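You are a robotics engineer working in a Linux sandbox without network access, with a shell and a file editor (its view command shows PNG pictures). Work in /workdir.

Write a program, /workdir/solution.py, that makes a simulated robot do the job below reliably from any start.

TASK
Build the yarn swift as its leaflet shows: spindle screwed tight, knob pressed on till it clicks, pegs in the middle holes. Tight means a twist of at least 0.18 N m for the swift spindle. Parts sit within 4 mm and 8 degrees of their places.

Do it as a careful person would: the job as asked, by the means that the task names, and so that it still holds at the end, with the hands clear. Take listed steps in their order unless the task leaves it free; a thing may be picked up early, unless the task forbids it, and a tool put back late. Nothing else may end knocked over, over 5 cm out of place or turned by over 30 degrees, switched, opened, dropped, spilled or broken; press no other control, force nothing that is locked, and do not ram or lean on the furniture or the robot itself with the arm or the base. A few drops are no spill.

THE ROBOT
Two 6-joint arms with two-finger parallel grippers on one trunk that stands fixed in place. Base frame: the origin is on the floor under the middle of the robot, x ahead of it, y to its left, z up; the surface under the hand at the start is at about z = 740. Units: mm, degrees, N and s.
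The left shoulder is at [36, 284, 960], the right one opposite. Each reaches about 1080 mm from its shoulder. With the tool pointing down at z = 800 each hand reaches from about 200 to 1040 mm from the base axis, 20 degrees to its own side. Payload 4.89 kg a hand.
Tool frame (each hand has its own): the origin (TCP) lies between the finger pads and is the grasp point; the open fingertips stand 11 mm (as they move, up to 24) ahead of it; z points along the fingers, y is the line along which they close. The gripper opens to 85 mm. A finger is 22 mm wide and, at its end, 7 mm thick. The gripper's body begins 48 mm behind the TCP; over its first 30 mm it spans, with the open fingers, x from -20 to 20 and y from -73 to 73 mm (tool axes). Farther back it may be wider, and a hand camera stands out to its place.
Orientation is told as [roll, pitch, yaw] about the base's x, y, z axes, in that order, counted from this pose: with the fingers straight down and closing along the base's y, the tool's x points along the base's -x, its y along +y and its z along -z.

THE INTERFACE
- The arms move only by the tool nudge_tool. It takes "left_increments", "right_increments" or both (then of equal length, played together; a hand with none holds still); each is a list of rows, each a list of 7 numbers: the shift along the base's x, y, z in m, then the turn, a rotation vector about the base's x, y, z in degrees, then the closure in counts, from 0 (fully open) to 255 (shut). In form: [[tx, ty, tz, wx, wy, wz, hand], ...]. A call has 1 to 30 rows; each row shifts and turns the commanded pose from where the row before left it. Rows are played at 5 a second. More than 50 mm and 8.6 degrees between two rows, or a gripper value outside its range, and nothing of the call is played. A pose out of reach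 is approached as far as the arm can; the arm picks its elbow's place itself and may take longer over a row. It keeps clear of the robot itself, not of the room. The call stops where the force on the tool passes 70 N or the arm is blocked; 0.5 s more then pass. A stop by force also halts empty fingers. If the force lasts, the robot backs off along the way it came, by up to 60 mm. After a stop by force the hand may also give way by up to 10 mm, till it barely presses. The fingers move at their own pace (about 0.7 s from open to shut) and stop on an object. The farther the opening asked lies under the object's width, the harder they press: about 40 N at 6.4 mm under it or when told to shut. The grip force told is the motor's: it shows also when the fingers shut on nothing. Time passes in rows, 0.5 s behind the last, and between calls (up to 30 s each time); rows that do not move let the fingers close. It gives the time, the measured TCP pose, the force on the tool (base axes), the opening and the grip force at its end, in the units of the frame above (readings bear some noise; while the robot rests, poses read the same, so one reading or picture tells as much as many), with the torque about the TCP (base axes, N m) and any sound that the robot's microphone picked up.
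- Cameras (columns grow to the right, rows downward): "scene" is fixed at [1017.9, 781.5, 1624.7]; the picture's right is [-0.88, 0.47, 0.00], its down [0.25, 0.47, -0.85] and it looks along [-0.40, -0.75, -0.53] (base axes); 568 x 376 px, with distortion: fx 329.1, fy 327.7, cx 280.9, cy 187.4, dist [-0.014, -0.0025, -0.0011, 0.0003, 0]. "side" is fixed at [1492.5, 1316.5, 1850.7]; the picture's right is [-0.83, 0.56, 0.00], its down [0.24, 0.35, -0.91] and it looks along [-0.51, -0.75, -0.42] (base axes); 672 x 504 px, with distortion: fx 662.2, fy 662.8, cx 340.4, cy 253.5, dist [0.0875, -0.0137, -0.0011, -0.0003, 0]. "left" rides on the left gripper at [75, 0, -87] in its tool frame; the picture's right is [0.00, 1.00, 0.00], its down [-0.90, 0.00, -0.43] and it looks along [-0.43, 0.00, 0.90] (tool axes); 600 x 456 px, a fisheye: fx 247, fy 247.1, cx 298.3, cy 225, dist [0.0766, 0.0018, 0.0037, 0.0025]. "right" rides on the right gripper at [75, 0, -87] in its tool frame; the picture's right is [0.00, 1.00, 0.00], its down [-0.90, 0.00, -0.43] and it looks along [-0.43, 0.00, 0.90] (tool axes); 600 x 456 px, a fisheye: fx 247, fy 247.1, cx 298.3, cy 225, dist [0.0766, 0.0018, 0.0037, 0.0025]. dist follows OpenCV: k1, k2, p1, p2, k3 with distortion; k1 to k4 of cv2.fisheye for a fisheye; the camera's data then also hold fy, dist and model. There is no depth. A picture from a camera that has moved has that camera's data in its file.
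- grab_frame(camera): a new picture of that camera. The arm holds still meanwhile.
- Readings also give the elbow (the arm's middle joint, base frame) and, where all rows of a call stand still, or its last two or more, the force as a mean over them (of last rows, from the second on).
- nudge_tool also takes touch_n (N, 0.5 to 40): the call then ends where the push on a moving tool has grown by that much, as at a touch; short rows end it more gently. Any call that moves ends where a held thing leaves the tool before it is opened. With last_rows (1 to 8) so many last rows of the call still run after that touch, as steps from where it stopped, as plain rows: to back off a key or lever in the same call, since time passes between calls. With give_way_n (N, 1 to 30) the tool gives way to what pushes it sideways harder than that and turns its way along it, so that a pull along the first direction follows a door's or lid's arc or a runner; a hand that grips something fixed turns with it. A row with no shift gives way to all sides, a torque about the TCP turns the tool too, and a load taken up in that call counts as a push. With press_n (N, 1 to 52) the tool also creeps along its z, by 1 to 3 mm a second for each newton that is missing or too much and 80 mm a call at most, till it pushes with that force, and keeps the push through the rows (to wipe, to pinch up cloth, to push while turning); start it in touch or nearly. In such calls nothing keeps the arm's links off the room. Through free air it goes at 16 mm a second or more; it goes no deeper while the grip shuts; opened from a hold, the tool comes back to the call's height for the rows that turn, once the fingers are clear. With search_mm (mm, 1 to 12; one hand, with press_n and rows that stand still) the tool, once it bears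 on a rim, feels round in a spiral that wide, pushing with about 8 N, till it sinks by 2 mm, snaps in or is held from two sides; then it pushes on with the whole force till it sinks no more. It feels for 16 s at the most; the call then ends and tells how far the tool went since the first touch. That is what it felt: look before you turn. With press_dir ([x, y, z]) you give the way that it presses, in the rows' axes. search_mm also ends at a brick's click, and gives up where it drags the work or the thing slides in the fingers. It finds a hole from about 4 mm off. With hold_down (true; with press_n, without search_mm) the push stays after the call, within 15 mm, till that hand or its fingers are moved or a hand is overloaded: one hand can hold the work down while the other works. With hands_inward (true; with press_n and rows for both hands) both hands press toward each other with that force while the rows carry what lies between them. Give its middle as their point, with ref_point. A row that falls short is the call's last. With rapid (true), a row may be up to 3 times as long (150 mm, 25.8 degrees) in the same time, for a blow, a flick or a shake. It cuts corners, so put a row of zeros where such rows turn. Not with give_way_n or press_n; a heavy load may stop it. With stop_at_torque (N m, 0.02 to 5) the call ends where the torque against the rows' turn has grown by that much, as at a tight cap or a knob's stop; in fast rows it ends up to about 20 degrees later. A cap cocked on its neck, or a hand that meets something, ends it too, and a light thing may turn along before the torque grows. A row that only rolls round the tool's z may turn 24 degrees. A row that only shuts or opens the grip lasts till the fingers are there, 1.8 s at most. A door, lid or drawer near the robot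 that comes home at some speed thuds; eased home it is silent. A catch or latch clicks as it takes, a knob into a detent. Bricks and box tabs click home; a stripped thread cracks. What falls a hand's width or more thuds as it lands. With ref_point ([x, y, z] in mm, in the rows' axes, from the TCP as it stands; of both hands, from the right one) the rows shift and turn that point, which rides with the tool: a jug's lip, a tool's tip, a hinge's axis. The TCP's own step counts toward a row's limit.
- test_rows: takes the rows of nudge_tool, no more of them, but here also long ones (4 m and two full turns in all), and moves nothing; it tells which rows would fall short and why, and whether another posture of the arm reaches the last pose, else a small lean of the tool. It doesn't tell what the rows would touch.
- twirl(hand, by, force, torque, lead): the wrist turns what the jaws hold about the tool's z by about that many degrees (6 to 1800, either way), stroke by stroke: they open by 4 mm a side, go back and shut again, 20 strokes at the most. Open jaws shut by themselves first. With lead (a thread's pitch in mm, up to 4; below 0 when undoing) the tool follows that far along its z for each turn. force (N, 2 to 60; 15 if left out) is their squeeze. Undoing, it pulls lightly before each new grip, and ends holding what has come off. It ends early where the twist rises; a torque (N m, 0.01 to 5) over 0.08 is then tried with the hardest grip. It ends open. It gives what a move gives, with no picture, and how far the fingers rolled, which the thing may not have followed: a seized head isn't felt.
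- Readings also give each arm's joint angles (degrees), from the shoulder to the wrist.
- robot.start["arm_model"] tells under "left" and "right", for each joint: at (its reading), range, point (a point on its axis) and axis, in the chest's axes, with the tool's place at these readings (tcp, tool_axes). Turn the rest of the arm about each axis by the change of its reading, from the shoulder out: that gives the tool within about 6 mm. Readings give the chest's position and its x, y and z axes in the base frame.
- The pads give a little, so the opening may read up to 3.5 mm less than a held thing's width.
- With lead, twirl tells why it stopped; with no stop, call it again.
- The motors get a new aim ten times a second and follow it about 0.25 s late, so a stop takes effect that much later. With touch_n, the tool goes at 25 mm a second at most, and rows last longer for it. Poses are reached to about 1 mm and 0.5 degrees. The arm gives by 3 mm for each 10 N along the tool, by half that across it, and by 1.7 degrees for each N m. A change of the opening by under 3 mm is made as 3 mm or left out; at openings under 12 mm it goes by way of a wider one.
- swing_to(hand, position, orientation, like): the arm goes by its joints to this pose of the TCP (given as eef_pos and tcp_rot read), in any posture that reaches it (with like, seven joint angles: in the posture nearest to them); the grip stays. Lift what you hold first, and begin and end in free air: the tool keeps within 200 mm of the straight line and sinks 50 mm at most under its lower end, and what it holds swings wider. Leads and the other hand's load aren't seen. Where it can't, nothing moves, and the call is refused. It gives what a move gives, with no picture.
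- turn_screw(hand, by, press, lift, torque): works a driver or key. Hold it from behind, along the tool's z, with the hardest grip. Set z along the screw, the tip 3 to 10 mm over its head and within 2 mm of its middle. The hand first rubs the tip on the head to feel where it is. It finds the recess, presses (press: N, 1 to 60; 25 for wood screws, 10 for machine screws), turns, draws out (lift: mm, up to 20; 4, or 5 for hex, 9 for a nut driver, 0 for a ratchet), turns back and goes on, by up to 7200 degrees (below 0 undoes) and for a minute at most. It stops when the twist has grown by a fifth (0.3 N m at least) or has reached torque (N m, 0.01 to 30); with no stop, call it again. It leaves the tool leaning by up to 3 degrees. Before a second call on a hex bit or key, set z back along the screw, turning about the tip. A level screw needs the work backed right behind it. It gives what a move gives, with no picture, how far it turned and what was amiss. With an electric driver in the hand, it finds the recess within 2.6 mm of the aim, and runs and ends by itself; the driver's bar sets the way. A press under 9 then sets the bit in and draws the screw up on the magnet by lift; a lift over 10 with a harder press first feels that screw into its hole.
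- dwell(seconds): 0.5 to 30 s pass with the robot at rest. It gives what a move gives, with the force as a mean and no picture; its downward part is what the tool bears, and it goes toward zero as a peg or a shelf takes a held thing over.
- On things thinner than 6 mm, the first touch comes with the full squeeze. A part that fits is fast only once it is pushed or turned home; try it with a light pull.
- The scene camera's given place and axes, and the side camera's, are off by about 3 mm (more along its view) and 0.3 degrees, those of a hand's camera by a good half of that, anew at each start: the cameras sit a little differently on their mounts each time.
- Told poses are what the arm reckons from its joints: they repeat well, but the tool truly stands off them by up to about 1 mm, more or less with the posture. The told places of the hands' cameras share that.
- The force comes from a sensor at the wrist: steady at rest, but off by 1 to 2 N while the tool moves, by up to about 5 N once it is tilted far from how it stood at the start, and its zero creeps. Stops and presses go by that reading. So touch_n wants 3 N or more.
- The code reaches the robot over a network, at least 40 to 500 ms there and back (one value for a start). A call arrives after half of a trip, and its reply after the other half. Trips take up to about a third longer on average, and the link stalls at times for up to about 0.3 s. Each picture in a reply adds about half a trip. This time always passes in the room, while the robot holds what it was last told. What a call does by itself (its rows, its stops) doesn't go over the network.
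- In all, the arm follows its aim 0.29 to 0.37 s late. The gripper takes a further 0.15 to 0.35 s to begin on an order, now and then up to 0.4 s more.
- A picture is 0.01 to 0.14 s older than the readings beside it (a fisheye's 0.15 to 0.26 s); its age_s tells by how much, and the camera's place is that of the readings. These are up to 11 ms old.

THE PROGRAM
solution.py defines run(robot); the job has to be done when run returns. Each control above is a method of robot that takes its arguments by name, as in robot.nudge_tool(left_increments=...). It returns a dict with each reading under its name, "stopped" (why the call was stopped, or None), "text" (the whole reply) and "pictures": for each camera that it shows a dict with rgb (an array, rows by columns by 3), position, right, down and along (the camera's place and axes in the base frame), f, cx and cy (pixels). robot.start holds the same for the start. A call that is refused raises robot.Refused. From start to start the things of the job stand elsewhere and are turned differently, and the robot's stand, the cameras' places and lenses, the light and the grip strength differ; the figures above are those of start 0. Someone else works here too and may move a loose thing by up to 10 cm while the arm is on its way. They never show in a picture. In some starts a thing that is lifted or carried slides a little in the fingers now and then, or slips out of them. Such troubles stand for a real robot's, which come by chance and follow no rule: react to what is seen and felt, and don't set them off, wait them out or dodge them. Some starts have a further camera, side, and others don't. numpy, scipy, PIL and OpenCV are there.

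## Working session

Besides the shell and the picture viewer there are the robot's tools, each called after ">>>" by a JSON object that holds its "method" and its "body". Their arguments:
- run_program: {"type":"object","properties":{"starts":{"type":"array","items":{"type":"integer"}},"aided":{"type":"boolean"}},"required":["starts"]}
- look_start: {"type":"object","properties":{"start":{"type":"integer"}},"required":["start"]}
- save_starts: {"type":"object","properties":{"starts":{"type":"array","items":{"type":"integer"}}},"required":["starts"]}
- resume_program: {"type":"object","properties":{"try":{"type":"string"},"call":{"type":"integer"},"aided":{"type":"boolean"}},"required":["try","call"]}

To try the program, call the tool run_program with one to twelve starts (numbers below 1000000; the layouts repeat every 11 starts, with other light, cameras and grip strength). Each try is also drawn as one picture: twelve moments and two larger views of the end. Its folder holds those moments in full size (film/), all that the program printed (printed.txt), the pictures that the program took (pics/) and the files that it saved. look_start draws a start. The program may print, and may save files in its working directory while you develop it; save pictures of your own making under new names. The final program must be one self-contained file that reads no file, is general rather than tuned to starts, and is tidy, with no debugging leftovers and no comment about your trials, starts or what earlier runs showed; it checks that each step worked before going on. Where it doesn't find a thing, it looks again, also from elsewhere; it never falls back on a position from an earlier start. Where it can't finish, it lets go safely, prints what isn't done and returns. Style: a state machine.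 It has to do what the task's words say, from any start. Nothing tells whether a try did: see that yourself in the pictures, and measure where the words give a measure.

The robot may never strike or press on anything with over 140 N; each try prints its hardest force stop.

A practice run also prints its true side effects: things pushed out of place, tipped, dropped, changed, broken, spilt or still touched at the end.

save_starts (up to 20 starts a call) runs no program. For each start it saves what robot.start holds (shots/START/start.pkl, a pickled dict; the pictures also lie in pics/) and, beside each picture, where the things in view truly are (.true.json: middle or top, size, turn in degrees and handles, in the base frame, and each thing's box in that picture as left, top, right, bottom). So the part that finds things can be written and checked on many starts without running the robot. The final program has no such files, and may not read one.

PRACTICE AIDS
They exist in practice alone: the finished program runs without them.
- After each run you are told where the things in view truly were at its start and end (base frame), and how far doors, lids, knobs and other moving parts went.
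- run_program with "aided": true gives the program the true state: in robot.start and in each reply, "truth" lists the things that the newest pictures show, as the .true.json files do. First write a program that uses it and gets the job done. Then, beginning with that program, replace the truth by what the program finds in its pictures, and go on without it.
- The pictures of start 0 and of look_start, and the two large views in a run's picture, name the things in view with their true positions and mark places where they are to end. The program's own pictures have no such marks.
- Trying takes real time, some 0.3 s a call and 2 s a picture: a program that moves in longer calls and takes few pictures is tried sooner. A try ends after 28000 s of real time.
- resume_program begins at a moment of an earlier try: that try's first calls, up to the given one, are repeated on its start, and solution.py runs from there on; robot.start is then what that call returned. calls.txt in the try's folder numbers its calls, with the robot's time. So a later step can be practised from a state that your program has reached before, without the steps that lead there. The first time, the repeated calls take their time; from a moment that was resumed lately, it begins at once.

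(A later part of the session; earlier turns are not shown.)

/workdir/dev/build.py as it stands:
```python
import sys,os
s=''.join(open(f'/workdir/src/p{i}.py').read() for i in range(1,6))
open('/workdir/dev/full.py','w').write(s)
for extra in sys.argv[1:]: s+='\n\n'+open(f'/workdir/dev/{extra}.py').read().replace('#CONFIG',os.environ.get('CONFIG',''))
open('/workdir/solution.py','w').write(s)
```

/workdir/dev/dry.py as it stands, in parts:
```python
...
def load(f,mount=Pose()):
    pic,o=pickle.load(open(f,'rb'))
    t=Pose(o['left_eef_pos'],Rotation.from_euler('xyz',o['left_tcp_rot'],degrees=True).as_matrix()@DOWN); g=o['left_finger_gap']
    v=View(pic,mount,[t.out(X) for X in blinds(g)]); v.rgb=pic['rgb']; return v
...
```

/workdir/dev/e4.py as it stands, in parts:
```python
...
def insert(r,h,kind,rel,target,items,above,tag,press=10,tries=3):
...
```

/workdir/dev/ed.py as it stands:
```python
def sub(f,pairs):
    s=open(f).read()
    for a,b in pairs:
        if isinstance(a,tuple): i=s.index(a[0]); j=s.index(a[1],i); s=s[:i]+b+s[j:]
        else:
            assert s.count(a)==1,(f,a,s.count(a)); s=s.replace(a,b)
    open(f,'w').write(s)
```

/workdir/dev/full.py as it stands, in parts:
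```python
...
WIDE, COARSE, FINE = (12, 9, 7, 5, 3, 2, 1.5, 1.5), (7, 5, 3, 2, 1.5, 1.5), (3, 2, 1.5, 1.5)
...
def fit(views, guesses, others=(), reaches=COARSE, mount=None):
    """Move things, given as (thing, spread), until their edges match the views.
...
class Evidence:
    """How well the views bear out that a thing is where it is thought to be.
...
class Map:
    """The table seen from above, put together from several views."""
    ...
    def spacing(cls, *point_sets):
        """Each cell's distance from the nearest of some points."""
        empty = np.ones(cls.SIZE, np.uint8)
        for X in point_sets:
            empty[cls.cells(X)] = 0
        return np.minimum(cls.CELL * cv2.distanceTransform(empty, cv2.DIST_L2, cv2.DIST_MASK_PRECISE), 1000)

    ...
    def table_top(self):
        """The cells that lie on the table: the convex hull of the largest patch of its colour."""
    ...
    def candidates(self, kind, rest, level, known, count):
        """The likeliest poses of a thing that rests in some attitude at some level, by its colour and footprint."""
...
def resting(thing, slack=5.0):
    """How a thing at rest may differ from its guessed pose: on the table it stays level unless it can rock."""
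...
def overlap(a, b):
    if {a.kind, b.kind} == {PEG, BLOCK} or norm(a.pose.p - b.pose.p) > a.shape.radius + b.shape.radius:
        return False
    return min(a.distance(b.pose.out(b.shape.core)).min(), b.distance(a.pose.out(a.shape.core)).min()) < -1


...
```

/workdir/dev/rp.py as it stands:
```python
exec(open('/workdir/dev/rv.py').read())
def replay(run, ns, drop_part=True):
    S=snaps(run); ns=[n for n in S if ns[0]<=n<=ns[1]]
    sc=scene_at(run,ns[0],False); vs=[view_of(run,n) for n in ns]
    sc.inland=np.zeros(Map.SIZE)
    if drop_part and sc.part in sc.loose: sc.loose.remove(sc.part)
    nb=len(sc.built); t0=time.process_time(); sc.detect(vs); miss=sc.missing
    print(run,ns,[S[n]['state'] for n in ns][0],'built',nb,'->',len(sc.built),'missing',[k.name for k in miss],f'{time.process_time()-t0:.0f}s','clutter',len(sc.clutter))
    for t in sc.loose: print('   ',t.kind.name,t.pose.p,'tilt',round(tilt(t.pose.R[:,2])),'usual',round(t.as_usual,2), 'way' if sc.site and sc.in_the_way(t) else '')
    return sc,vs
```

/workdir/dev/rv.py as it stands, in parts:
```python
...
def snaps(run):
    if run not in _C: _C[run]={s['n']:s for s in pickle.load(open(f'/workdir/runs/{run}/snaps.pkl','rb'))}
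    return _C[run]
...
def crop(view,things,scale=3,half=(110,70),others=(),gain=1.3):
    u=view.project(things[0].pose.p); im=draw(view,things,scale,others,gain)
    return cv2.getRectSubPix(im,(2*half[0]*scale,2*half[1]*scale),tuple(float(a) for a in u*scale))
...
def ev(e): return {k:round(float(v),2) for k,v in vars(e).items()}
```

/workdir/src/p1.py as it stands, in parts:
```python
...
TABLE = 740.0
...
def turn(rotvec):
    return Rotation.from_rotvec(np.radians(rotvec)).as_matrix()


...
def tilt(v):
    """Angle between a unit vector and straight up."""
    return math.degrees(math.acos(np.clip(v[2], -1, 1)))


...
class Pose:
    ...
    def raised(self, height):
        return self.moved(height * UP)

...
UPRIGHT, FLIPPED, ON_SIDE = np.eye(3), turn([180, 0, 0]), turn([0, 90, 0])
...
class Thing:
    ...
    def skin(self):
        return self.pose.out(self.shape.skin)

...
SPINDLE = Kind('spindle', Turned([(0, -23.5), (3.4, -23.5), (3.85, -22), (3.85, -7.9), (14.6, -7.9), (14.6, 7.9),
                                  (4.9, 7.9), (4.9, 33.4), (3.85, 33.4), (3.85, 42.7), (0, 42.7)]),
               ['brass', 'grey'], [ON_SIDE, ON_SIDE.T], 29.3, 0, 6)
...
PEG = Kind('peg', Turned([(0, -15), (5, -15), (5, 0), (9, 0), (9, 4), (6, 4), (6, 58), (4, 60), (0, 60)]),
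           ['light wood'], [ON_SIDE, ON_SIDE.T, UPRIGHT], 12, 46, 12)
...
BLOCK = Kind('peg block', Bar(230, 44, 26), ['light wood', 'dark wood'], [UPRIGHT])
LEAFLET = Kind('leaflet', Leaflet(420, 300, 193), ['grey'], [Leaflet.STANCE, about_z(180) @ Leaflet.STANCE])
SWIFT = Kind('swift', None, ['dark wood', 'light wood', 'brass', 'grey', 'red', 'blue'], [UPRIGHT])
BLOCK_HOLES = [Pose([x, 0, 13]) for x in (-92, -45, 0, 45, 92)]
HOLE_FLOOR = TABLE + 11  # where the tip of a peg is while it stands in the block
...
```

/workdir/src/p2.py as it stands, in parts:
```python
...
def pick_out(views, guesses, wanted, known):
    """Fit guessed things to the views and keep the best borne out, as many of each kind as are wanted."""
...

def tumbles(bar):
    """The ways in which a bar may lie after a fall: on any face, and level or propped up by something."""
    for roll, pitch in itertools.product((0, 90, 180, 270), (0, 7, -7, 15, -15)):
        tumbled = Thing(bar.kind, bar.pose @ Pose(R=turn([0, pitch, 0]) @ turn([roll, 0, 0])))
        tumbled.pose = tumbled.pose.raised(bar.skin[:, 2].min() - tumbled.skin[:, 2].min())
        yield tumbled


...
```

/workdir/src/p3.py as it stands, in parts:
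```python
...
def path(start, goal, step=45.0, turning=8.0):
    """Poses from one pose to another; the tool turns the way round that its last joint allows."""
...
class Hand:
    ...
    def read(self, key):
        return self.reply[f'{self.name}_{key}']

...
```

View /tmp/b.png

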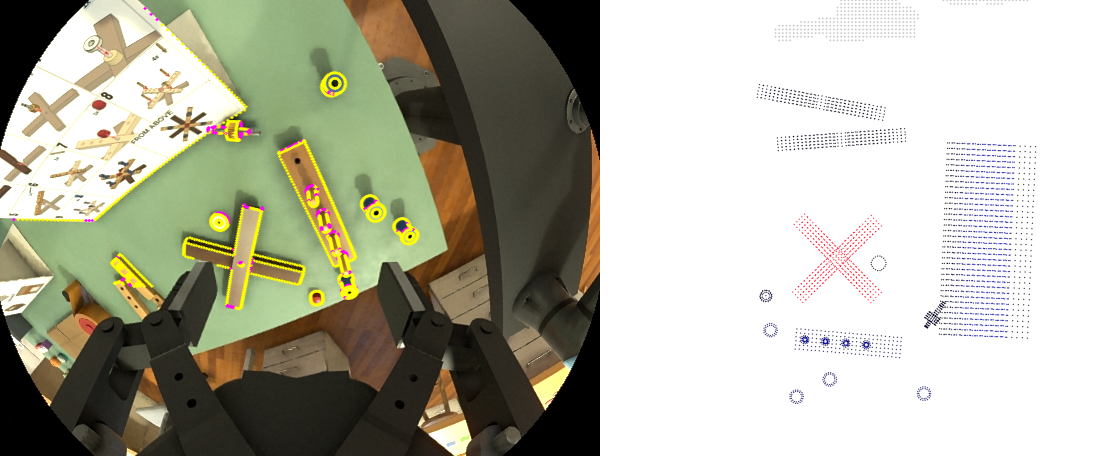

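```bash
cd /workdir && export OMP_NUM_THREADS=1 && cat > /tmp/t4.py <<'EOF'
exec(open('/workdir/dev/rp.py').read())
run='024_start108'
sc,vs=replay(run,(104,131))
print([x for x in snaps(run)[107]['truth'] if 'spindle' in x['name'] or 'leaf' in x['name']])
part=[t for t in sc.loose if t.kind is SPINDLE][0]; sc.loose.remove(part)
top=Map(vs).table_top(); L=[t for t in sc.fixtures if t.kind is LEAFLET]
plan=Map(vs, top & (Map.spacing(*[t.skin for t in L]) > 9), L)
ims=[]
for rest in SPINDLE.rests:
  for pose in plan.candidates(SPINDLE,rest,TABLE,sc.things,3):
    t=Thing(SPINDLE,pose); print('guess',pose.p,pose.R[:,2],any(overlap(t,o) for o in sc.things))
    fit(vs,[(t,resting(t))],sc.things,COARSE); print('    ',t.pose.p,t.pose.R[:,2],ev(Evidence(vs,t,sc.things)))
cv2.imwrite('/tmp/b.png',np.vstack([np.hstack([crop(v,[part],4,(40,30),sc.things) for v in vs[:5]]),np.hstack([crop(v,[part],4,(40,30),sc.things) for v in vs[5:10]])]))
EOF
python3 /tmp/t4.py | tail -n +15
```

```text
[{'name': 'swift spindle', 'centre': [494.0, -222.0, 755.0], 'size': [30.0, 29.0, 67.0], 'yaw': -127.0, 'tilt': 90, 'foot_top_z': [738.0, 772.0]}]
guess [ 619.6 -111.1  754.4] [0.7 0.7 0. ] True
     [ 621.5 -111.1  749.6] [0.6 0.8 0.2] {'shown': 4.91, 'colour': 0.65, 'bare': 0.33, 'edges': 0.27, 'votes': -372.0, 'good': 0.0}
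guess [ 506.4 -239.1  754.4] [-0.7  0.7  0. ] False
     [ 508.1 -240.6  753. ] [-0.7  0.7  0.1] {'shown': 4.88, 'colour': 0.73, 'bare': 0.03, 'edges': 0.51, 'votes': 32.0, 'good': 1.0}
guess [ 701.  -255.5  754.4] [-0.1  1.   0. ] True
     [ 699.4 -264.2  753.2] [ 0.   1.  -0.1] {'shown': 3.17, 'colour': 0.66, 'bare': 0.34, 'edges': 0.09, 'votes': -364.0, 'good': 0.0}
guess [ 622.4 -108.9  754.4] [-0.7 -0.7  0. ] True
     [ 621.7 -111.   747.7] [-0.6 -0.7  0.3] {'shown': 4.02, 'colour': 0.62, 'bare': 0.35, 'edges': 0.25, 'votes': -395.0, 'good': 0.0}
guess [ 500.2 -226.4  754.4] [ 0.8 -0.6  0. ] False
     [ 501.7 -228.2  754.6] [ 0.8 -0.6 -0.1] {'shown': 5.4, 'colour': 0.77, 'bare': 0.04, 'edges': 0.57, 'votes': 219.0, 'good': 1.0}
guess [1053.   185.1  754.4] [-0.3 -1.   0. ] False
     [1050.5  183.8  754.5] [-0.  -1.  -0.3] {'shown': 4.02, 'colour': 0.58, 'bare': 0.17, 'edges': 0.12, 'votes': -302.0, 'good': 0.0}
```

View /tmp/b.png

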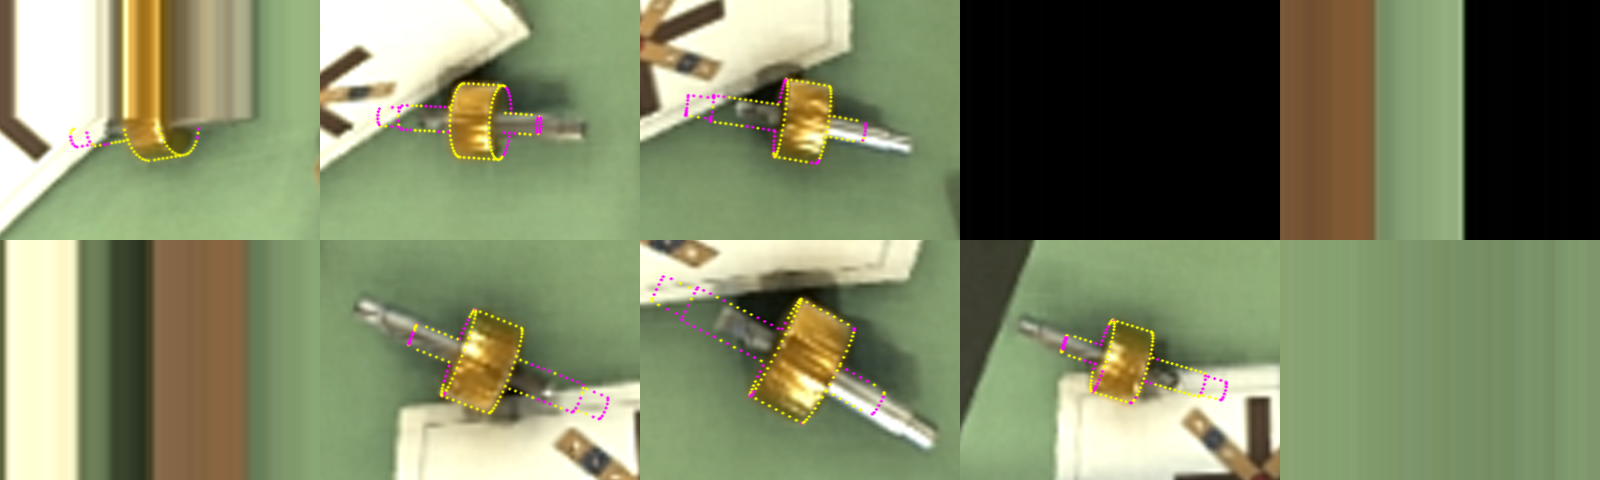

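```bash
cd /workdir && export OMP_NUM_THREADS=1 && cat > /tmp/e2.py <<'EOF'
import sys; sys.path.insert(0,'/workdir/dev')
from ed import sub
s=open('src/p2.py').read()
i=s.index("def tumbles(bar):")
s=s[:i]+'''def variants(guess, upset):
    """The poses that a footprint leaves open: a spindle either way round, an upset bar on any face or propped up."""
    yield guess
    if guess.kind is SPINDLE:
        yield Thing(SPINDLE, guess.pose @ Pose(R=FLIPPED))
    for roll, pitch in itertools.product((0, 90, 180, 270), (0, 7, -7, 15, -15)):
        if upset and not guess.kind.round and (roll or pitch):
            bar = Thing(guess.kind, guess.pose @ Pose(R=turn([0, pitch, 0]) @ turn([roll, 0, 0])))
            yield Thing(bar.kind, bar.pose.raised(guess.skin[:, 2].min() - bar.skin[:, 2].min()))


def search(plan, wanted, known, level=TABLE, upset=False):
    """Find things of the wanted kinds that rest at some level. They lie as usual unless they may have been upset."""
    guesses = []
    for kind in dict.fromkeys(wanted):
        count = wanted.count(kind) + (4 if upset and kind.round else 2)
        for pose in (pose for rest in kind.rests for pose in plan.candidates(kind, rest, level, known, count)):
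            guesses += variants(Thing(kind, pose), upset)
    return pick_out(plan.views, guesses, wanted, known)
'''
open('src/p2.py','w').write(s)
EOF
python3 /tmp/e2.py; python3 dev/build.py; cat > /tmp/t4.py <<'EOF'
exec(open('/workdir/dev/rp.py').read())
def show(m): return type(m).__name__, m and (m[0].pose.p,m[0].width,tilt(-m[0].pose.R[:,2]),m[1].p if isinstance(m,Move) else m[1],m[2:3])
sc,vs=replay('024_start108',(104,131))
part=[t for t in sc.loose if t.kind is SPINDLE][0]; print(part.pose.R[:,2]); print(show(sc.plan(part,0)))
run='024_start109'
sc,vs=replay(run,(387,402))
blk=[t for t in sc.fixtures if t.kind is BLOCK][0]; peg=[t for t in sc.loose if t.kind is PEG][-1]
print(blk.pose.p,[x for x in snaps(run)[387]['truth'] if 'peg' in x['name']])
ims=[]
for h in BLOCK_HOLES:
    t=Thing(PEG,blk.pose@h); kn=[x for x in sc.things if x.kind is not PEG]
    o=[x.kind.name for x in kn if overlap(t,x)]
    fit(vs,[(t,resting(t))],kn,COARSE); print(o,t.pose.p,ev(Evidence(vs,t,kn)))
cv2.imwrite('/tmp/b.png',np.vstack([np.hstack([crop(v,[peg],4,(50,40),sc.things) for v in vs[:3]]),np.hstack([crop(v,[peg],4,(50,40),sc.things) for v in vs[3:6]])]))
EOF
python3 /tmp/t4.py
```

```text
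024_start108 [104, 107, 110, 113, 116, 119, 122, 125, 128, 131] survey built 2 -> 2 missing [] 11s clutter 878
    lower arm [893.9 -29.3 748.5] tilt 0 usual 1.0 
    upper arm [975.3  15.5 748.6] tilt 180 usual 1.0 
    peg [443.6 -83.5 766.4] tilt 0 usual 0.0 
    peg [451.2   6.1 766.4] tilt 0 usual 0.0 
    peg [455.   51.  766.3] tilt 0 usual -0.0 
    peg [447.5 -38.6 766.3] tilt 0 usual 0.0 
    roller [367.9  -3.3 762.3] tilt 0 usual 1.0 
    roller [330.2  69.2 762.4] tilt 0 usual 1.0 
    roller [475.7 126.2 762.7] tilt 0 usual 1.0 
    washer [ 622.3 -110.5  743.9] tilt 0 usual 1.0 
    spindle [ 502.3 -228.8  754.6] tilt 90 usual -1.0 
    roller [ 336.7 -210.2  762.2] tilt 0 usual 1.0 
    knob [551.  136.5 750.2] tilt 0 usual 1.0 
[-0.8  0.6  0. ]
('Move', (array([ 468.5, -204.8,  769.7]), np.float64(9.8), 24.99999999999999, array([ 524. , -192. ,  754.4]), (False,)))
024_start109 [387, 390, 393, 396, 399, 402] survey built 6 -> 6 missing [] 13s clutter 542
    peg [477.4 170.2 766.8] tilt 0 usual 0.0 
    peg [485.3  81.9 766.8] tilt 0 usual 0.0 
    peg [489.1  37.1 766.8] tilt 0 usual 0.0 
    roller [581.6  49.3 762.9] tilt 0 usual 1.0 
    roller [367.6 112.2 762.8] tilt 0 usual 1.0 
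    roller [ 556.5 -103.5  762.7] tilt 0 usual 1.0 
    roller [365.9 -79.2 762.7] tilt 0 usual 1.0 
    peg [481.2 126.6 777.4] tilt 0 usual -0.01 
    knob [702.9  26.1 811. ] tilt 0 usual 1.0 way
[485.7  76.3 753.8] [{'name': 'swift peg', 'centre': [476.0, 171.0, 788.0], 'size': [18.0, 18.0, 75.0], 'yaw': -175.0, 'tilt': 0, 'foot_top_z': [751.0, 826.0]}, {'name': 'swift peg', 'centre': [481.0, 126.0, 788.0], 'size': [18.0, 18.0, 75.0], 'yaw': -175.0, 'tilt': 0, 'foot_top_z': [751.0, 826.0]}, {'name': 'swift peg', 'centre': [485.0, 81.0, 788.0], 'size': [18.0, 18.0, 75.0], 'yaw': -175.0, 'tilt': 0, 'foot_top_z': [751.0, 826.0]}, {'name': 'swift peg', 'centre': [489.0, 36.0, 788.0], 'size': [18.0, 18.0, 75.0], 'yaw': -175.0, 'tilt': 0, 'foot_top_z': [751.0, 826.0]}, {'name': 'peg block', 'centre': [485.0, 76.0, 753.0], 'size': [44.0, 230.0, 26.0], 'yaw': -175.0, 'tilt': 0, 'foot_top_z': [740.0, 766.0]}]
[] [490.4 -16.1 766.9] {'shown': 2.61, 'colour': 0.41, 'bare': 0.03, 'edges': 0.15, 'votes': -187.0, 'good': 0.0}
[] [489.1  37.1 766.8] {'shown': 2.94, 'colour': 0.73, 'bare': 0.0, 'edges': 0.56, 'votes': 90.0, 'good': 1.0}
[] [485.3  81.9 766.8] {'shown': 2.94, 'colour': 0.69, 'bare': 0.0, 'edges': 0.67, 'votes': 171.0, 'good': 1.0}
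[] [480.2 122.7 766.7] {'shown': 2.94, 'colour': 0.55, 'bare': 0.0, 'edges': 0.37, 'votes': -29.0, 'good': 0.0}
[] [477.4 170.2 766.8] {'shown': 2.94, 'colour': 0.53, 'bare': 0.0, 'edges': 0.69, 'votes': 179.0, 'good': 1.0}
```

View /tmp/b.png

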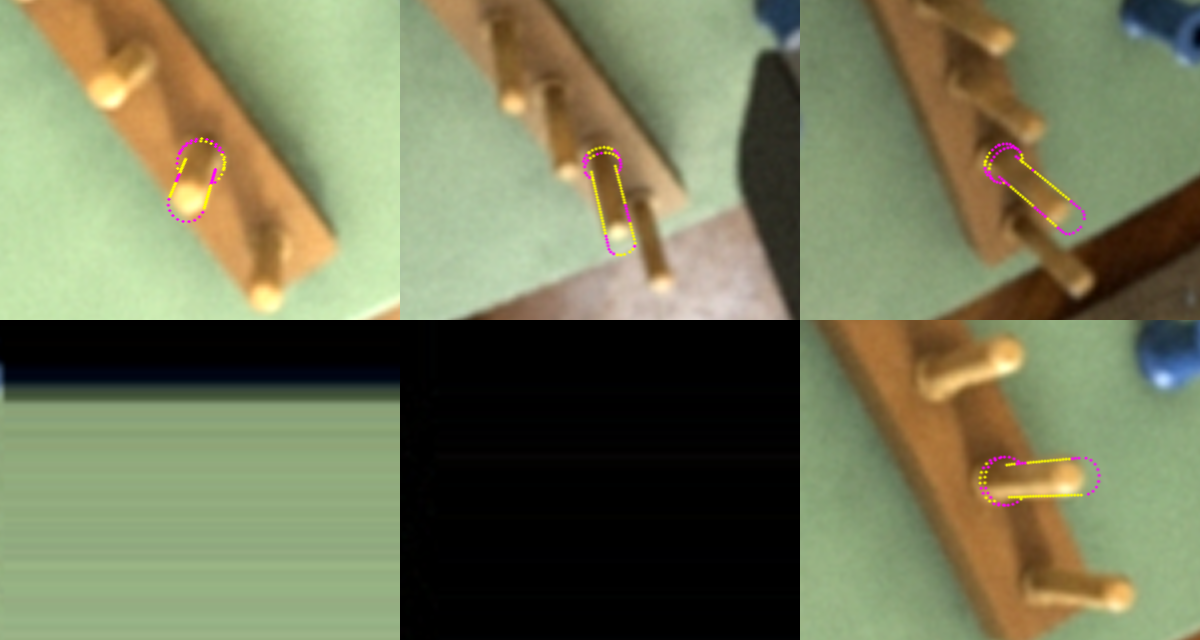

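```bash
cd /workdir && cat > /tmp/t5.py <<'EOF'
import json,glob,numpy as np
for d in sorted(glob.glob('shots/*')):
    T={}
    for f in glob.glob(d+'/**/*.true.json',recursive=True):
        j=json.load(open(f)); j=j if isinstance(j,list) else j.get('things',j)
        for x in j: T[(x['name'],tuple(x.get('centre',x.get('middle',[0]))))]=x
    b=[x for (n,c),x in T.items() if 'block' in n]
    if not b: print(d,'none'); continue
    b=b[0]; a=np.radians(b['yaw']); R=np.array([[np.cos(a),np.sin(a)],[-np.sin(a),np.cos(a)]])
    print(d,b['size'],sorted((R@(np.array(x['centre'][:2])-b['centre'][:2])).round()[::-1].tolist() for (n,c),x in T.items() if n=='swift peg'))
EOF
python3 /tmp/t5.py
```

```text
shots/0 none
shots/1 none
shots/10 [44.0, 230.0, 26.0] [[-95.0, 1.0], [-50.0, -0.0], [-5.0, -0.0], [40.0, -0.0]]
shots/11 none
shots/12 none
shots/14 none
shots/15 none
shots/16 [44.0, 230.0, 26.0] [[-95.0, -2.0], [-50.0, -1.0], [-5.0, -1.0], [40.0, -1.0]]
shots/17 none
shots/18 none
shots/19 none
shots/2 none
shots/24 none
shots/3 none
shots/31 none
shots/4 none
shots/42 none
shots/5 [44.0, 230.0, 26.0] [[-95.0, -2.0], [-50.0, -1.0], [-5.0, -1.0], [40.0, -1.0]]
shots/53 none
shots/6 none
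shots/64 none
shots/7 none
shots/8 none
```

```bash
cd /workdir && export OMP_NUM_THREADS=1 && cat > /tmp/e3.py <<'EOF'
import sys; sys.path.insert(0,'/workdir/dev')
from ed import sub
sub('src/p1.py',[("BLOCK_HOLES = [Pose([x, 0, 13]) for x in (-92, -45, 0, 45, 92)]","BLOCK_HOLES = [Pose([side * x, 0, 13]) for side in (-1, 1) for x in (-40, 5, 50, 95)]  # for the block either way round")])
EOF
python3 /tmp/e3.py; python3 dev/build.py; cat > /tmp/t4.py <<'EOF'
exec(open('/workdir/dev/rp.py').read())
sc,vs=replay('024_start109',(387,402))
EOF
python3 /tmp/t4.py; CONFIG="_DROPS={'peg':0.3,'roller':0.25,'knob':0.5,'washer':0.3,'spindle':0.3,'upper foot':0.3,'lower arm':0.3,'upper arm':0.3,'lower foot':0.2};_SEED=5" python3 dev/build.py dbg
```

```text
024_start109 [387, 390, 393, 396, 399, 402] survey built 6 -> 6 missing [] 10s clutter 542
    peg [477.4 170.9 766.8] tilt 0 usual 0.0 
    peg [485.3  81.9 766.8] tilt 0 usual 0.0 
    peg [481.1 126.7 766.9] tilt 0 usual 0.0 
    peg [489.1  37.1 766.8] tilt 0 usual 0.0 
    roller [581.6  49.3 762.9] tilt 0 usual 1.0 
    roller [367.6 112.2 762.8] tilt 0 usual 1.0 
    roller [ 556.5 -103.5  762.7] tilt 0 usual 1.0 
    roller [365.9 -79.2 762.7] tilt 0 usual 1.0 
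    knob [702.9  26.1 811. ] tilt 0 usual 1.0 way
```

```bash
cd /workdir && ls runs | tail -8 && grep -n "_DROPS=" solution.py | head -3 && python3 -c "import ast;ast.parse(open('solution.py').read());print('ok')" && wc -l solution.py
```

```text
023_start106
023_start107
024_start108
024_start109
024_start110
024_start111
024_start112
024_start113
1836:_DROPS={'peg':0.3,'roller':0.25,'knob':0.5,'washer':0.3,'spindle':0.3,'upper foot':0.3,'lower arm':0.3,'upper arm':0.3,'lower foot':0.2};_SEED=5
ok
1943 solution.py
```

>>> {"method": "run_program", "body": {"starts": [114,115,116,117,118,119], "aided": true}}

```text
start 114: the program ran to its end; ended at 1011 s after 581 calls; force stops 0; side effects: none; picture: runs/025_start114/film.png
truly, at the start (base frame, mm): lower swift foot middle [671.0, 17.0, 750.0], turned 113.0 degrees; upper swift foot middle [819.0, 139.0, 750.0], turned -78.0 degrees; bearing washer middle [319.0, 193.0, 744.0], turned -125.0 degrees; swift arm middle [902.0, 51.0, 748.0], turned -87.0 degrees; swift arm middle [978.0, 2.0, 748.0], turned -85.0 degrees; swift peg middle [397.0, 199.0, 788.0], turned -159.0 degrees; yarn roller middle [531.0, 144.0, 762.0], turned -158.0 degrees; swift peg middle [413.0, 157.0, 788.0], turned -159.0 degrees; yarn roller middle [333.0, -107.0, 762.0], turned -53.0 degrees; swift peg middle [430.0, 115.0, 788.0], turned -159.0 degrees; yarn roller middle [301.0, 9.0, 762.0], turned -86.0 degrees; swift peg middle [446.0, 73.0, 788.0], turned -159.0 degrees; yarn roller middle [305.0, 68.0, 762.0], turned -178.0 degrees; swift spindle middle [409.0, -97.0, 755.0], turned -8.0 degrees; swift knob middle [680.0, 239.0, 750.0], turned -30.0 degrees; yarn swift leaflet middle [662.0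, -250.0, 873.0], turned 178.0 degrees
truly, at the end (base frame, mm): lower swift foot middle [676.0, 14.0, 750.0], turned 112.0 degrees; upper swift foot middle [675.0, 14.0, 750.0], turned -158.0 degrees; bearing washer middle [319.0, 193.0, 744.0], turned -125.0 degrees; swift arm middle [902.0, 51.0, 748.0], turned -87.0 degrees; swift arm middle [978.0, 2.0, 748.0], turned -85.0 degrees; swift peg middle [397.0, 199.0, 788.0], turned -159.0 degrees; yarn roller middle [531.0, 144.0, 762.0], turned -158.0 degrees; swift peg middle [413.0, 157.0, 788.0], turned -159.0 degrees; yarn roller middle [333.0, -107.0, 762.0], turned -53.0 degrees; swift peg middle [430.0, 115.0, 788.0], turned -159.0 degrees; yarn roller middle [301.0, 9.0, 762.0], turned -86.0 degrees; swift peg middle [446.0, 73.0, 788.0], turned -159.0 degrees; yarn roller middle [305.0, 68.0, 762.0], turned -178.0 degrees; swift spindle middle [674.0, -131.0, 755.0], turned 81.0 degrees; swift knob middle [680.0, 239.0, 750.0], turned -30.0 degrees; peg block middle [431.0, 110.0, 753.0], turned -159.0 degrees
Setback: the views of the lower foot do not agree.
Setback: the lower foot does not go into its place.
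Setback: the lower foot does not go into its place.
Setback: the swift is not seen where it stood.
Setback: the washer is no longer where it was.
Setback: the swift is not seen where it stood.
Setback: the washer is no longer where it was.
Setback: the swift is not seen where it stood.
Setback: the washer is no longer where it was.
Setback: the swift is not seen where it stood.
Setback: the washer is no longer where it was.
Setback: the swift is not seen where it stood.
Setback: the washer is no longer where it was.
Setback: the swift is not seen where it stood.
Setback: the washer is no longer where it was.
Setback: the hand did not get there: TEST DROP.
Not done: the spindle is not fitted; the washer is not fitted; the lower arm is not fitted; the upper arm is not fitted; the knob is not fitted; the peg is not fitted; the roller is not fitted; the spindle is not tight; the knob has not clicked.

start 115: the program ran to its end; ended at 1531 s after 795 calls; force stops 0; side effects: none; picture: runs/025_start115/film.png
truly, at the start (base frame, mm): lower swift foot middle [656.0, -21.0, 750.0], turned 135.0 degrees; upper swift foot middle [805.0, 60.0, 750.0], turned 90.0 degrees; bearing washer middle [668.0, 119.0, 744.0], turned 142.0 degrees; swift arm middle [870.0, 26.0, 748.0], turned -95.0 degrees; swift arm middle [976.0, 72.0, 748.0], turned -82.0 degrees; swift peg middle [449.0, 102.0, 788.0], turned -160.0 degrees; yarn roller middle [352.0, 59.0, 762.0], turned -107.0 degrees; swift peg middle [464.0, 59.0, 788.0], turned -160.0 degrees; yarn roller middle [361.0, -11.0, 762.0], turned -160.0 degrees; swift peg middle [479.0, 17.0, 788.0], turned -160.0 degrees; yarn roller middle [365.0, -136.0, 762.0], turned -23.0 degrees; swift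 peg middle [494.0, -25.0, 788.0], turned -160.0 degrees; yarn roller middle [436.0, 180.0, 762.0], turned 40.0 degrees; swift spindle middle [472.0, -157.0, 755.0], turned 153.0 degrees; swift knob middle [609.0, 174.0, 750.0], turned -99.0 degrees; yarn swift leaflet middle [786.0, -287.0, 873.0], turned -170.0 degrees
truly, at the end (base frame, mm): lower swift foot middle [655.0, -26.0, 750.0], turned -27.0 degrees; upper swift foot middle [655.0, -26.0, 750.0], turned 62.0 degrees; bearing washer middle [655.0, -26.0, 780.0], turned 138.0 degrees; swift arm middle [655.0, -26.0, 792.0], turned -66.0 degrees; swift arm middle [655.0, -26.0, 792.0], turned -156.0 degrees; swift peg middle [619.0, 56.0, 823.0], turned -161.0 degrees; yarn roller middle [352.0, 59.0, 762.0], turned -107.0 degrees; swift peg middle [692.0, -109.0, 823.0], turned -157.0 degrees; yarn roller middle [361.0, -11.0, 762.0], turned -160.0 degrees; swift peg middle [622.0, -193.0, 748.0], turned 127.0 degrees; yarn roller middle [365.0, -136.0, 762.0], turned -23.0 degrees; swift peg middle [573.0, -62.0, 822.0], turned -155.0 degrees; yarn roller middle [436.0, 180.0, 762.0], turned 40.0 degrees; swift spindle middle [655.0, -26.0, 778.0], turned 101.0 degrees; swift knob middle [655.0, -26.0, 814.0], turned -97.0 degrees; peg block middle [480.0, 12.0, 753.0], turned -160.0 degrees
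Setback: the hand did not get there: TEST DROP.
Setback: the hand did not get there: stopped in row 15 (left hand): the held thing left the tool; the commanded pose is now the measured one.
Setback: the hand did not get there: TEST DROP.
Setback: the hand did not get there: TEST DROP.
Setback: the peg is not seen in its place.
Setback: the peg is not seen where it lay.
Setback: there is no place to look from.
Setback: there is no place to look from.
Setback: there is no place to look from.
Setback: there is no place to look from.
Setback: there is no place to look from.
Setback: there is no place to look from.
Setback: there is no place to look from.
Setback: the hand did not get hold of the roller.
Setback: there is no place to look from.
Setback: there is no place to look from.
Setback: there is no place to look from.
Setback: there is no place to look from.
Not done: the peg is not fitted; the roller is not fitted.

start 116: the program ran to its end; ended at 1292 s after 716 calls; force stops 0; side effects: none; picture: runs/025_start116/film.png
truly, at the start (base frame, mm): lower swift foot middle [654.0, -148.0, 750.0], turned -76.0 degrees; upper swift foot middle [813.0, -141.0, 750.0], turned 79.0 degrees; bearing washer middle [599.0, 22.0, 744.0], turned 99.0 degrees; swift arm middle [921.0, -30.0, 748.0], turned -81.0 degrees; swift arm middle [1056.0, -52.0, 748.0], turned -92.0 degrees; swift peg middle [500.0, 27.0, 788.0], turned 180.0 degrees; yarn roller middle [575.0, -159.0, 762.0], turned -69.0 degrees; swift peg middle [500.0, -18.0, 788.0], turned 180.0 degrees; yarn roller middle [652.0, 85.0, 762.0], turned 165.0 degrees; swift peg middle [500.0, -63.0, 788.0], turned 180.0 degrees; yarn roller middle [436.0, 82.0, 762.0], turned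 10.0 degrees; swift peg middle [500.0, -108.0, 788.0], turned 180.0 degrees; yarn roller middle [736.0, 41.0, 762.0], turned 166.0 degrees; swift spindle middle [402.0, -208.0, 755.0], turned -164.0 degrees; swift knob middle [389.0, -25.0, 750.0], turned -177.0 degrees; yarn swift leaflet middle [632.0, -399.0, 873.0], turned -175.0 degrees
truly, at the end (base frame, mm): lower swift foot middle [657.0, -113.0, 750.0], turned -119.0 degrees; upper swift foot middle [657.0, -113.0, 750.0], turned 151.0 degrees; bearing washer middle [656.0, -113.0, 780.0], turned 103.0 degrees; swift arm middle [657.0, -113.0, 792.0], turned -65.0 degrees; swift arm middle [657.0, -113.0, 792.0], turned -155.0 degrees; swift peg middle [620.0, -31.0, 822.0], turned -167.0 degrees; yarn roller middle [620.0, -31.0, 826.0], turned -42.0 degrees; swift peg middle [738.0, -76.0, 822.0], turned 165.0 degrees; yarn roller middle [652.0, 85.0, 762.0], turned 165.0 degrees; swift peg middle [694.0, -195.0, 823.0], turned -156.0 degrees; yarn roller middle [437.0, 81.0, 762.0], turned 10.0 degrees; swift peg middle [575.0, -150.0, 822.0], turned 178.0 degrees; yarn roller middle [740.0, 39.0, 762.0], turned 173.0 degrees; swift spindle middle [657.0, -113.0, 777.0], turned 53.0 degrees; swift knob middle [656.0, -113.0, 814.0], turned -171.0 degrees; peg block middle [500.0, -68.0, 753.0], turned 180.0 degrees
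Setback: the hand did not get there: TEST DROP.
Setback: the hand did not get there: TEST DROP.
Setback: the hand did not get there: TEST DROP.
Setback: the peg is not seen in its place.
Setback: the hand did not get there: out of reach.
Setback: there is no clear way for the hand.
Setback: there is no clear way for the hand.
Setback: there is no clear way for the hand.
Setback: there is no clear way for the hand.
Setback: there is no clear way for the hand.
Setback: there is no clear way for the hand.
Setback: there is no clear way for the hand.
Setback: there is no clear way for the hand.
Setback: there is no clear way for the hand.
Setback: there is no clear way for the hand.
Setback: there is no clear way for the hand.
Setback: there is no clear way for the hand.
Setback: there is no clear way for the hand.
Setback: there is no clear way for the hand.
Setback: there is no clear way for the hand.
Setback: there is no clear way for the hand.
Not done: the roller is not fitted.

start 117: the program crashed; ended at 2751 s after 1325 calls; force stops 0; side effects: none; picture: runs/025_start117/film.png
truly, at the start (base frame, mm): lower swift foot middle [766.0, -135.0, 750.0], turned 90.0 degrees; upper swift foot middle [840.0, -141.0, 750.0], turned -87.0 degrees; bearing washer middle [340.0, -240.0, 744.0], turned -149.0 degrees; swift arm middle [898.0, -137.0, 748.0], turned -93.0 degrees; swift arm middle [964.0, -128.0, 748.0], turned -97.0 degrees; swift peg middle [451.0, -102.0, 788.0], turned -174.0 degrees; yarn roller middle [382.0, -133.0, 762.0], turned -172.0 degrees; swift peg middle [456.0, -147.0, 788.0], turned -174.0 degrees; yarn roller middle [610.0, -87.0, 762.0], turned -107.0 degrees; swift peg middle [460.0, -192.0, 788.0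], turned -174.0 degrees; yarn roller middle [683.0, -47.0, 762.0], turned -101.0 degrees; swift peg middle [465.0, -237.0, 788.0], turned -174.0 degrees; yarn roller middle [614.0, -172.0, 762.0], turned 95.0 degrees; swift spindle middle [654.0, -221.0, 755.0], turned -130.0 degrees; swift knob middle [510.0, -6.0, 750.0], turned -17.0 degrees; yarn swift leaflet middle [606.0, -442.0, 873.0], turned -178.0 degrees
truly, at the end (base frame, mm): lower swift foot middle [688.0, -38.0, 750.0], turned 44.0 degrees; upper swift foot middle [688.0, -38.0, 750.0], turned -46.0 degrees; bearing washer middle [688.0, -38.0, 780.0], turned -115.0 degrees; swift arm middle [688.0, -39.0, 792.0], turned -91.0 degrees; swift arm middle [688.0, -38.0, 792.0], turned 0.0 degrees; swift peg middle [689.0, 52.0, 822.0], turned 52.0 degrees; yarn roller middle [777.0, -40.0, 826.0], turned -127.0 degrees; swift peg middle [686.0, -128.0, 822.0], turned 175.0 degrees; yarn roller middle [597.0, -37.0, 826.0], turned -124.0 degrees; swift peg middle [597.0, -37.0, 822.0], turned -159.0 degrees; yarn roller middle [685.0, -128.0, 826.0], turned 54.0 degrees; swift peg middle [777.0, -39.0, 822.0], turned -165.0 degrees; yarn roller middle [689.0, 52.0, 826.0], turned -22.0 degrees; swift spindle middle [688.0, -38.0, 777.0], turned -109.0 degrees; swift knob middle [688.0, -39.0, 814.0], turned -31.0 degrees; peg block middle [461.0, -197.0, 753.0], turned -174.0 degrees
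k: the hand did not get there: TEST DROP.
Setback: the hand did not get there: TEST DROP.
Setback: the swift is not seen where it stood.
Setback: the hand did not get there: TEST DROP.
Setback: the hand did not get there: TEST DROP.
Setback: the hand did not get there: TEST DROP.
Setback: the hand met something on its way to the roller.
Setback: the peg is not to be seen.
Setback: the peg is not to be seen.
Setback: the peg is not to be seen.
Setback: a peg is not seen in its place.
Setback: the peg is not seen in the jaws.
Setback: the hand did not get there: stopped in row 7 (left hand): the held thing left the tool; the commanded pose is now the measured one.
Setback: a peg is not seen in its place.
Setback: the peg is not to be seen.
Setback: the peg is not to be seen.
Traceback (most recent call last):
  File "solution.py", line 1940, in run
    _J.run()
    ~~~~~~^^
  File "solution.py", line 1399, in run
    state = state()
  File "solution.py", line 1915, in g
    nxt = f(self)
  File "solution.py", line 1527, in look_closer
    scene.detect(self.views)
    ~~~~~~~~~~~~^^^^^^^^^^^^
  File "solution.py", line 1905, in _detect2
    _detect(self, views); missing = self.missing
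    ~~~~~~~^^^^^^^^^^^^^
  File "solution.py", line 1078, in detect
    self.search_swift(plan)
    ~~~~~~~~~~~~~~~~~^^^^^^
  File "solution.py", line 1168, in search_swift
    if self.locate_swift(plan.views):
       ~~~~~~~~~~~~~~~~~^^^^^^^^^^^^
  File "solution.py", line 1900, in _locate2
    log(f"      swift {t.kind.name} {t.pose.p} yaw {t.pose.yaw:.1f} d {t.pose.p - before[i].p} w {turn_of(t.pose.R @ before[i].R.T)} edges {e.edges:.2f} {'' if ok else 'BAD'} {_err(t, _J.robot.truth)}")
                                                                                                  ~~~~~~~^^^^^^^^^^^^^^^^^^^^^^^^^^
  File "solution.py", line 44, in turn_of
    return np.degrees(Rotation.from_matrix(R).as_rotvec())
                      ~~~~~~~~~~~~~~~~~~~~^^^
  File "scipy/spatial/transform/_rotation.pyx", line 1143, in scipy.spatial.transform._rotation.Rotation.from_matrix
ValueError: Non-positive determinant (left-handed or null coordinate frame) in rotation matrix 0: [[ 1.3e+39 -1.1e+39 -3.4e+36]
 [-1.1e+39  8.9e+38  2.9e+36]
 [-3.4e+36  2.9e+36  6.5e+38]].

start 118: the program ran to its end; ended at 2605 s after 1132 calls; force stops 0; side effects: none; picture: runs/025_start118/film.png
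truly, at the start (base frame, mm): lower swift foot middle [725.0, -15.0, 750.0], turned 86.0 degrees; upper swift foot middle [804.0, 18.0, 750.0], turned -101.0 degrees; bearing washer middle [565.0, -112.0, 744.0], turned 42.0 degrees; swift arm middle [885.0, 2.0, 748.0], turned -88.0 degrees; swift arm middle [978.0, 42.0, 748.0], turned -92.0 degrees; swift peg middle [462.0, 31.0, 788.0], turned 175.0 degrees; yarn roller middle [626.0, 8.0, 762.0], turned -39.0 degrees; swift peg middle [458.0, -14.0, 788.0], turned 175.0 degrees; yarn roller middle [562.0, 28.0, 762.0], turned 178.0 degrees; swift peg middle [454.0, -59.0, 788.0], turned 175.0 degrees; yarn roller middle [496.0, 137.0, 762.0], turned 22.0 degrees; swift peg middle [450.0, -104.0, 788.0], turned 175.0 degrees; yarn roller middle [362.0, 17.0, 762.0], turned -57.0 degrees; swift spindle middle [372.0, -132.0, 755.0], turned 161.0 degrees; swift knob middle [543.0, 194.0, 750.0], turned 57.0 degrees; yarn swift leaflet middle [742.0, -257.0, 873.0], turned 179.0 degrees
truly, at the end (base frame, mm): lower swift foot middle [738.0, 100.0, 750.0], turned 58.0 degrees; upper swift foot middle [738.0, 100.0, 750.0], turned -31.0 degrees; bearing washer middle [738.0, 100.0, 780.0], turned 60.0 degrees; swift arm middle [738.0, 100.0, 792.0], turned -74.0 degrees; swift arm middle [738.0, 100.0, 792.0], turned 15.0 degrees; swift peg middle [673.0, 51.0, 760.0], turned 71.0 degrees; yarn roller middle [560.0, 132.0, 762.0], turned -38.0 degrees; swift peg middle [652.0, 76.0, 822.0], turned -169.0 degrees; yarn roller middle [562.0, 28.0, 762.0], turned 178.0 degrees; swift peg middle [713.0, 186.0, 822.0], turned -170.0 degrees; yarn roller middle [496.0, 137.0, 762.0], turned 22.0 degrees; swift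 peg middle [764.0, 13.0, 822.0], turned 157.0 degrees; yarn roller middle [362.0, 17.0, 762.0], turned -57.0 degrees; swift spindle middle [738.0, 100.0, 777.0], turned 95.0 degrees; swift knob middle [738.0, 100.0, 812.0], turned 57.0 degrees; peg block middle [454.0, -64.0, 753.0], turned 175.0 degrees
Setback: the hand did not get there: TEST DROP.
Setback: the roller is no longer where it was.
Setback: the hand did not get there: stopped in row 5 (left hand): the held thing left the tool; the commanded pose is now the measured one.
Setback: the hand did not get there: stopped in row 5 (left hand): the held thing left the tool; the commanded pose is now the measured one.
Setback: the hand did not get there: stopped in row 5 (left hand): the held thing left the tool; the commanded pose is now the measured one.
Setback: the hand did not get there: TEST DROP.
Setback: the hand did not get there: TEST DROP.
Setback: the hand did not get there: TEST DROP.
Setback: the peg has slipped out.
Setback: the peg is not to be seen.
Setback: there is no way to take the peg.
Setback: the peg is not to be seen.
Setback: the peg is not to be seen.
Setback: the peg is not to be seen.
Setback: the peg is not to be seen.
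Setback: the peg is not to be seen.
Setback: the peg is not to be seen.
Setback: the peg is not to be seen.
Setback: the peg is not to be seen.
Setback: the peg is not to be seen.
Setback: the peg is not to be seen.
Setback: the peg is not to be seen.
Not done: the peg is not fitted; the roller is not fitted.

start 119: the program ran to its end; ended at 1253 s after 629 calls; force stops 0; side effects: none; picture: runs/025_start119/film.png
truly, at the start (base frame, mm): lower swift foot middle [620.0, 16.0, 750.0], turned 159.0 degrees; upper swift foot middle [801.0, -16.0, 750.0], turned -103.0 degrees; bearing washer middle [621.0, -110.0, 744.0], turned -176.0 degrees; swift arm middle [893.0, -29.0, 748.0], turned -86.0 degrees; swift arm middle [974.0, 16.0, 748.0], turned -100.0 degrees; swift peg middle [454.0, 51.0, 788.0], turned 175.0 degrees; yarn roller middle [336.0, -210.0, 762.0], turned -177.0 degrees; swift peg middle [451.0, 6.0, 788.0], turned 175.0 degrees; yarn roller middle [367.0, -4.0, 762.0], turned -146.0 degrees; swift peg middle [447.0, -39.0, 788.0], turned 175.0 degrees; yarn roller middle [475.0, 126.0, 762.0], turned 142.0 degrees; swift peg middle [443.0, -84.0, 788.0], turned 175.0 degrees; yarn roller middle [330.0, 69.0, 762.0], turned 1.0 degrees; swift spindle middle [560.0, -170.0, 755.0], turned -15.0 degrees; swift knob middle [550.0, 136.0, 750.0], turned 70.0 degrees; yarn swift leaflet middle [673.0, -352.0, 873.0], turned 178.0 degrees
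truly, at the end (base frame, mm): lower swift foot middle [633.0, -21.0, 750.0], turned 132.0 degrees; upper swift foot middle [633.0, -21.0, 750.0], turned -138.0 degrees; bearing washer middle [633.0, -21.0, 780.0], turned -175.0 degrees; swift arm middle [634.0, -21.0, 792.0], turned -50.0 degrees; swift arm middle [634.0, -21.0, 792.0], turned -139.0 degrees; swift peg middle [454.0, 51.0, 788.0], turned 175.0 degrees; yarn roller middle [336.0, -210.0, 762.0], turned -177.0 degrees; swift peg middle [568.0, -75.0, 766.0], turned -126.0 degrees; yarn roller middle [367.0, -4.0, 762.0], turned -146.0 degrees; swift peg middle [447.0, -39.0, 788.0], turned 175.0 degrees; yarn roller middle [475.0, 126.0, 762.0], turned 142.0 degrees; swift peg middle [443.0, -84.0, 788.0], turned 175.0 degrees; yarn roller middle [330.0, 69.0, 762.0], turned 1.0 degrees; swift spindle middle [633.0, -21.0, 777.0], turned -84.0 degrees; swift knob middle [633.0, -21.0, 812.0], turned 55.0 degrees; peg block middle [447.0, -44.0, 753.0], turned 175.0 degrees
Setback: the hand did not get there: TEST DROP.
Setback: the hand did not get there: stopped in row 6 (left hand): the held thing left the tool; the commanded pose is now the measured one.
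Setback: the hand did not get there: TEST DROP.
Setback: there is no way to take the peg.
Setback: there is no way to take the peg.
Setback: there is no way to take the peg.
Setback: there is no way to take the peg.
Setback: there is no way to take the peg.
Setback: the peg is not seen where it lay.
Setback: the peg is not seen where it lay.
Not done: the peg is not fitted; the roller is not fitted.
```

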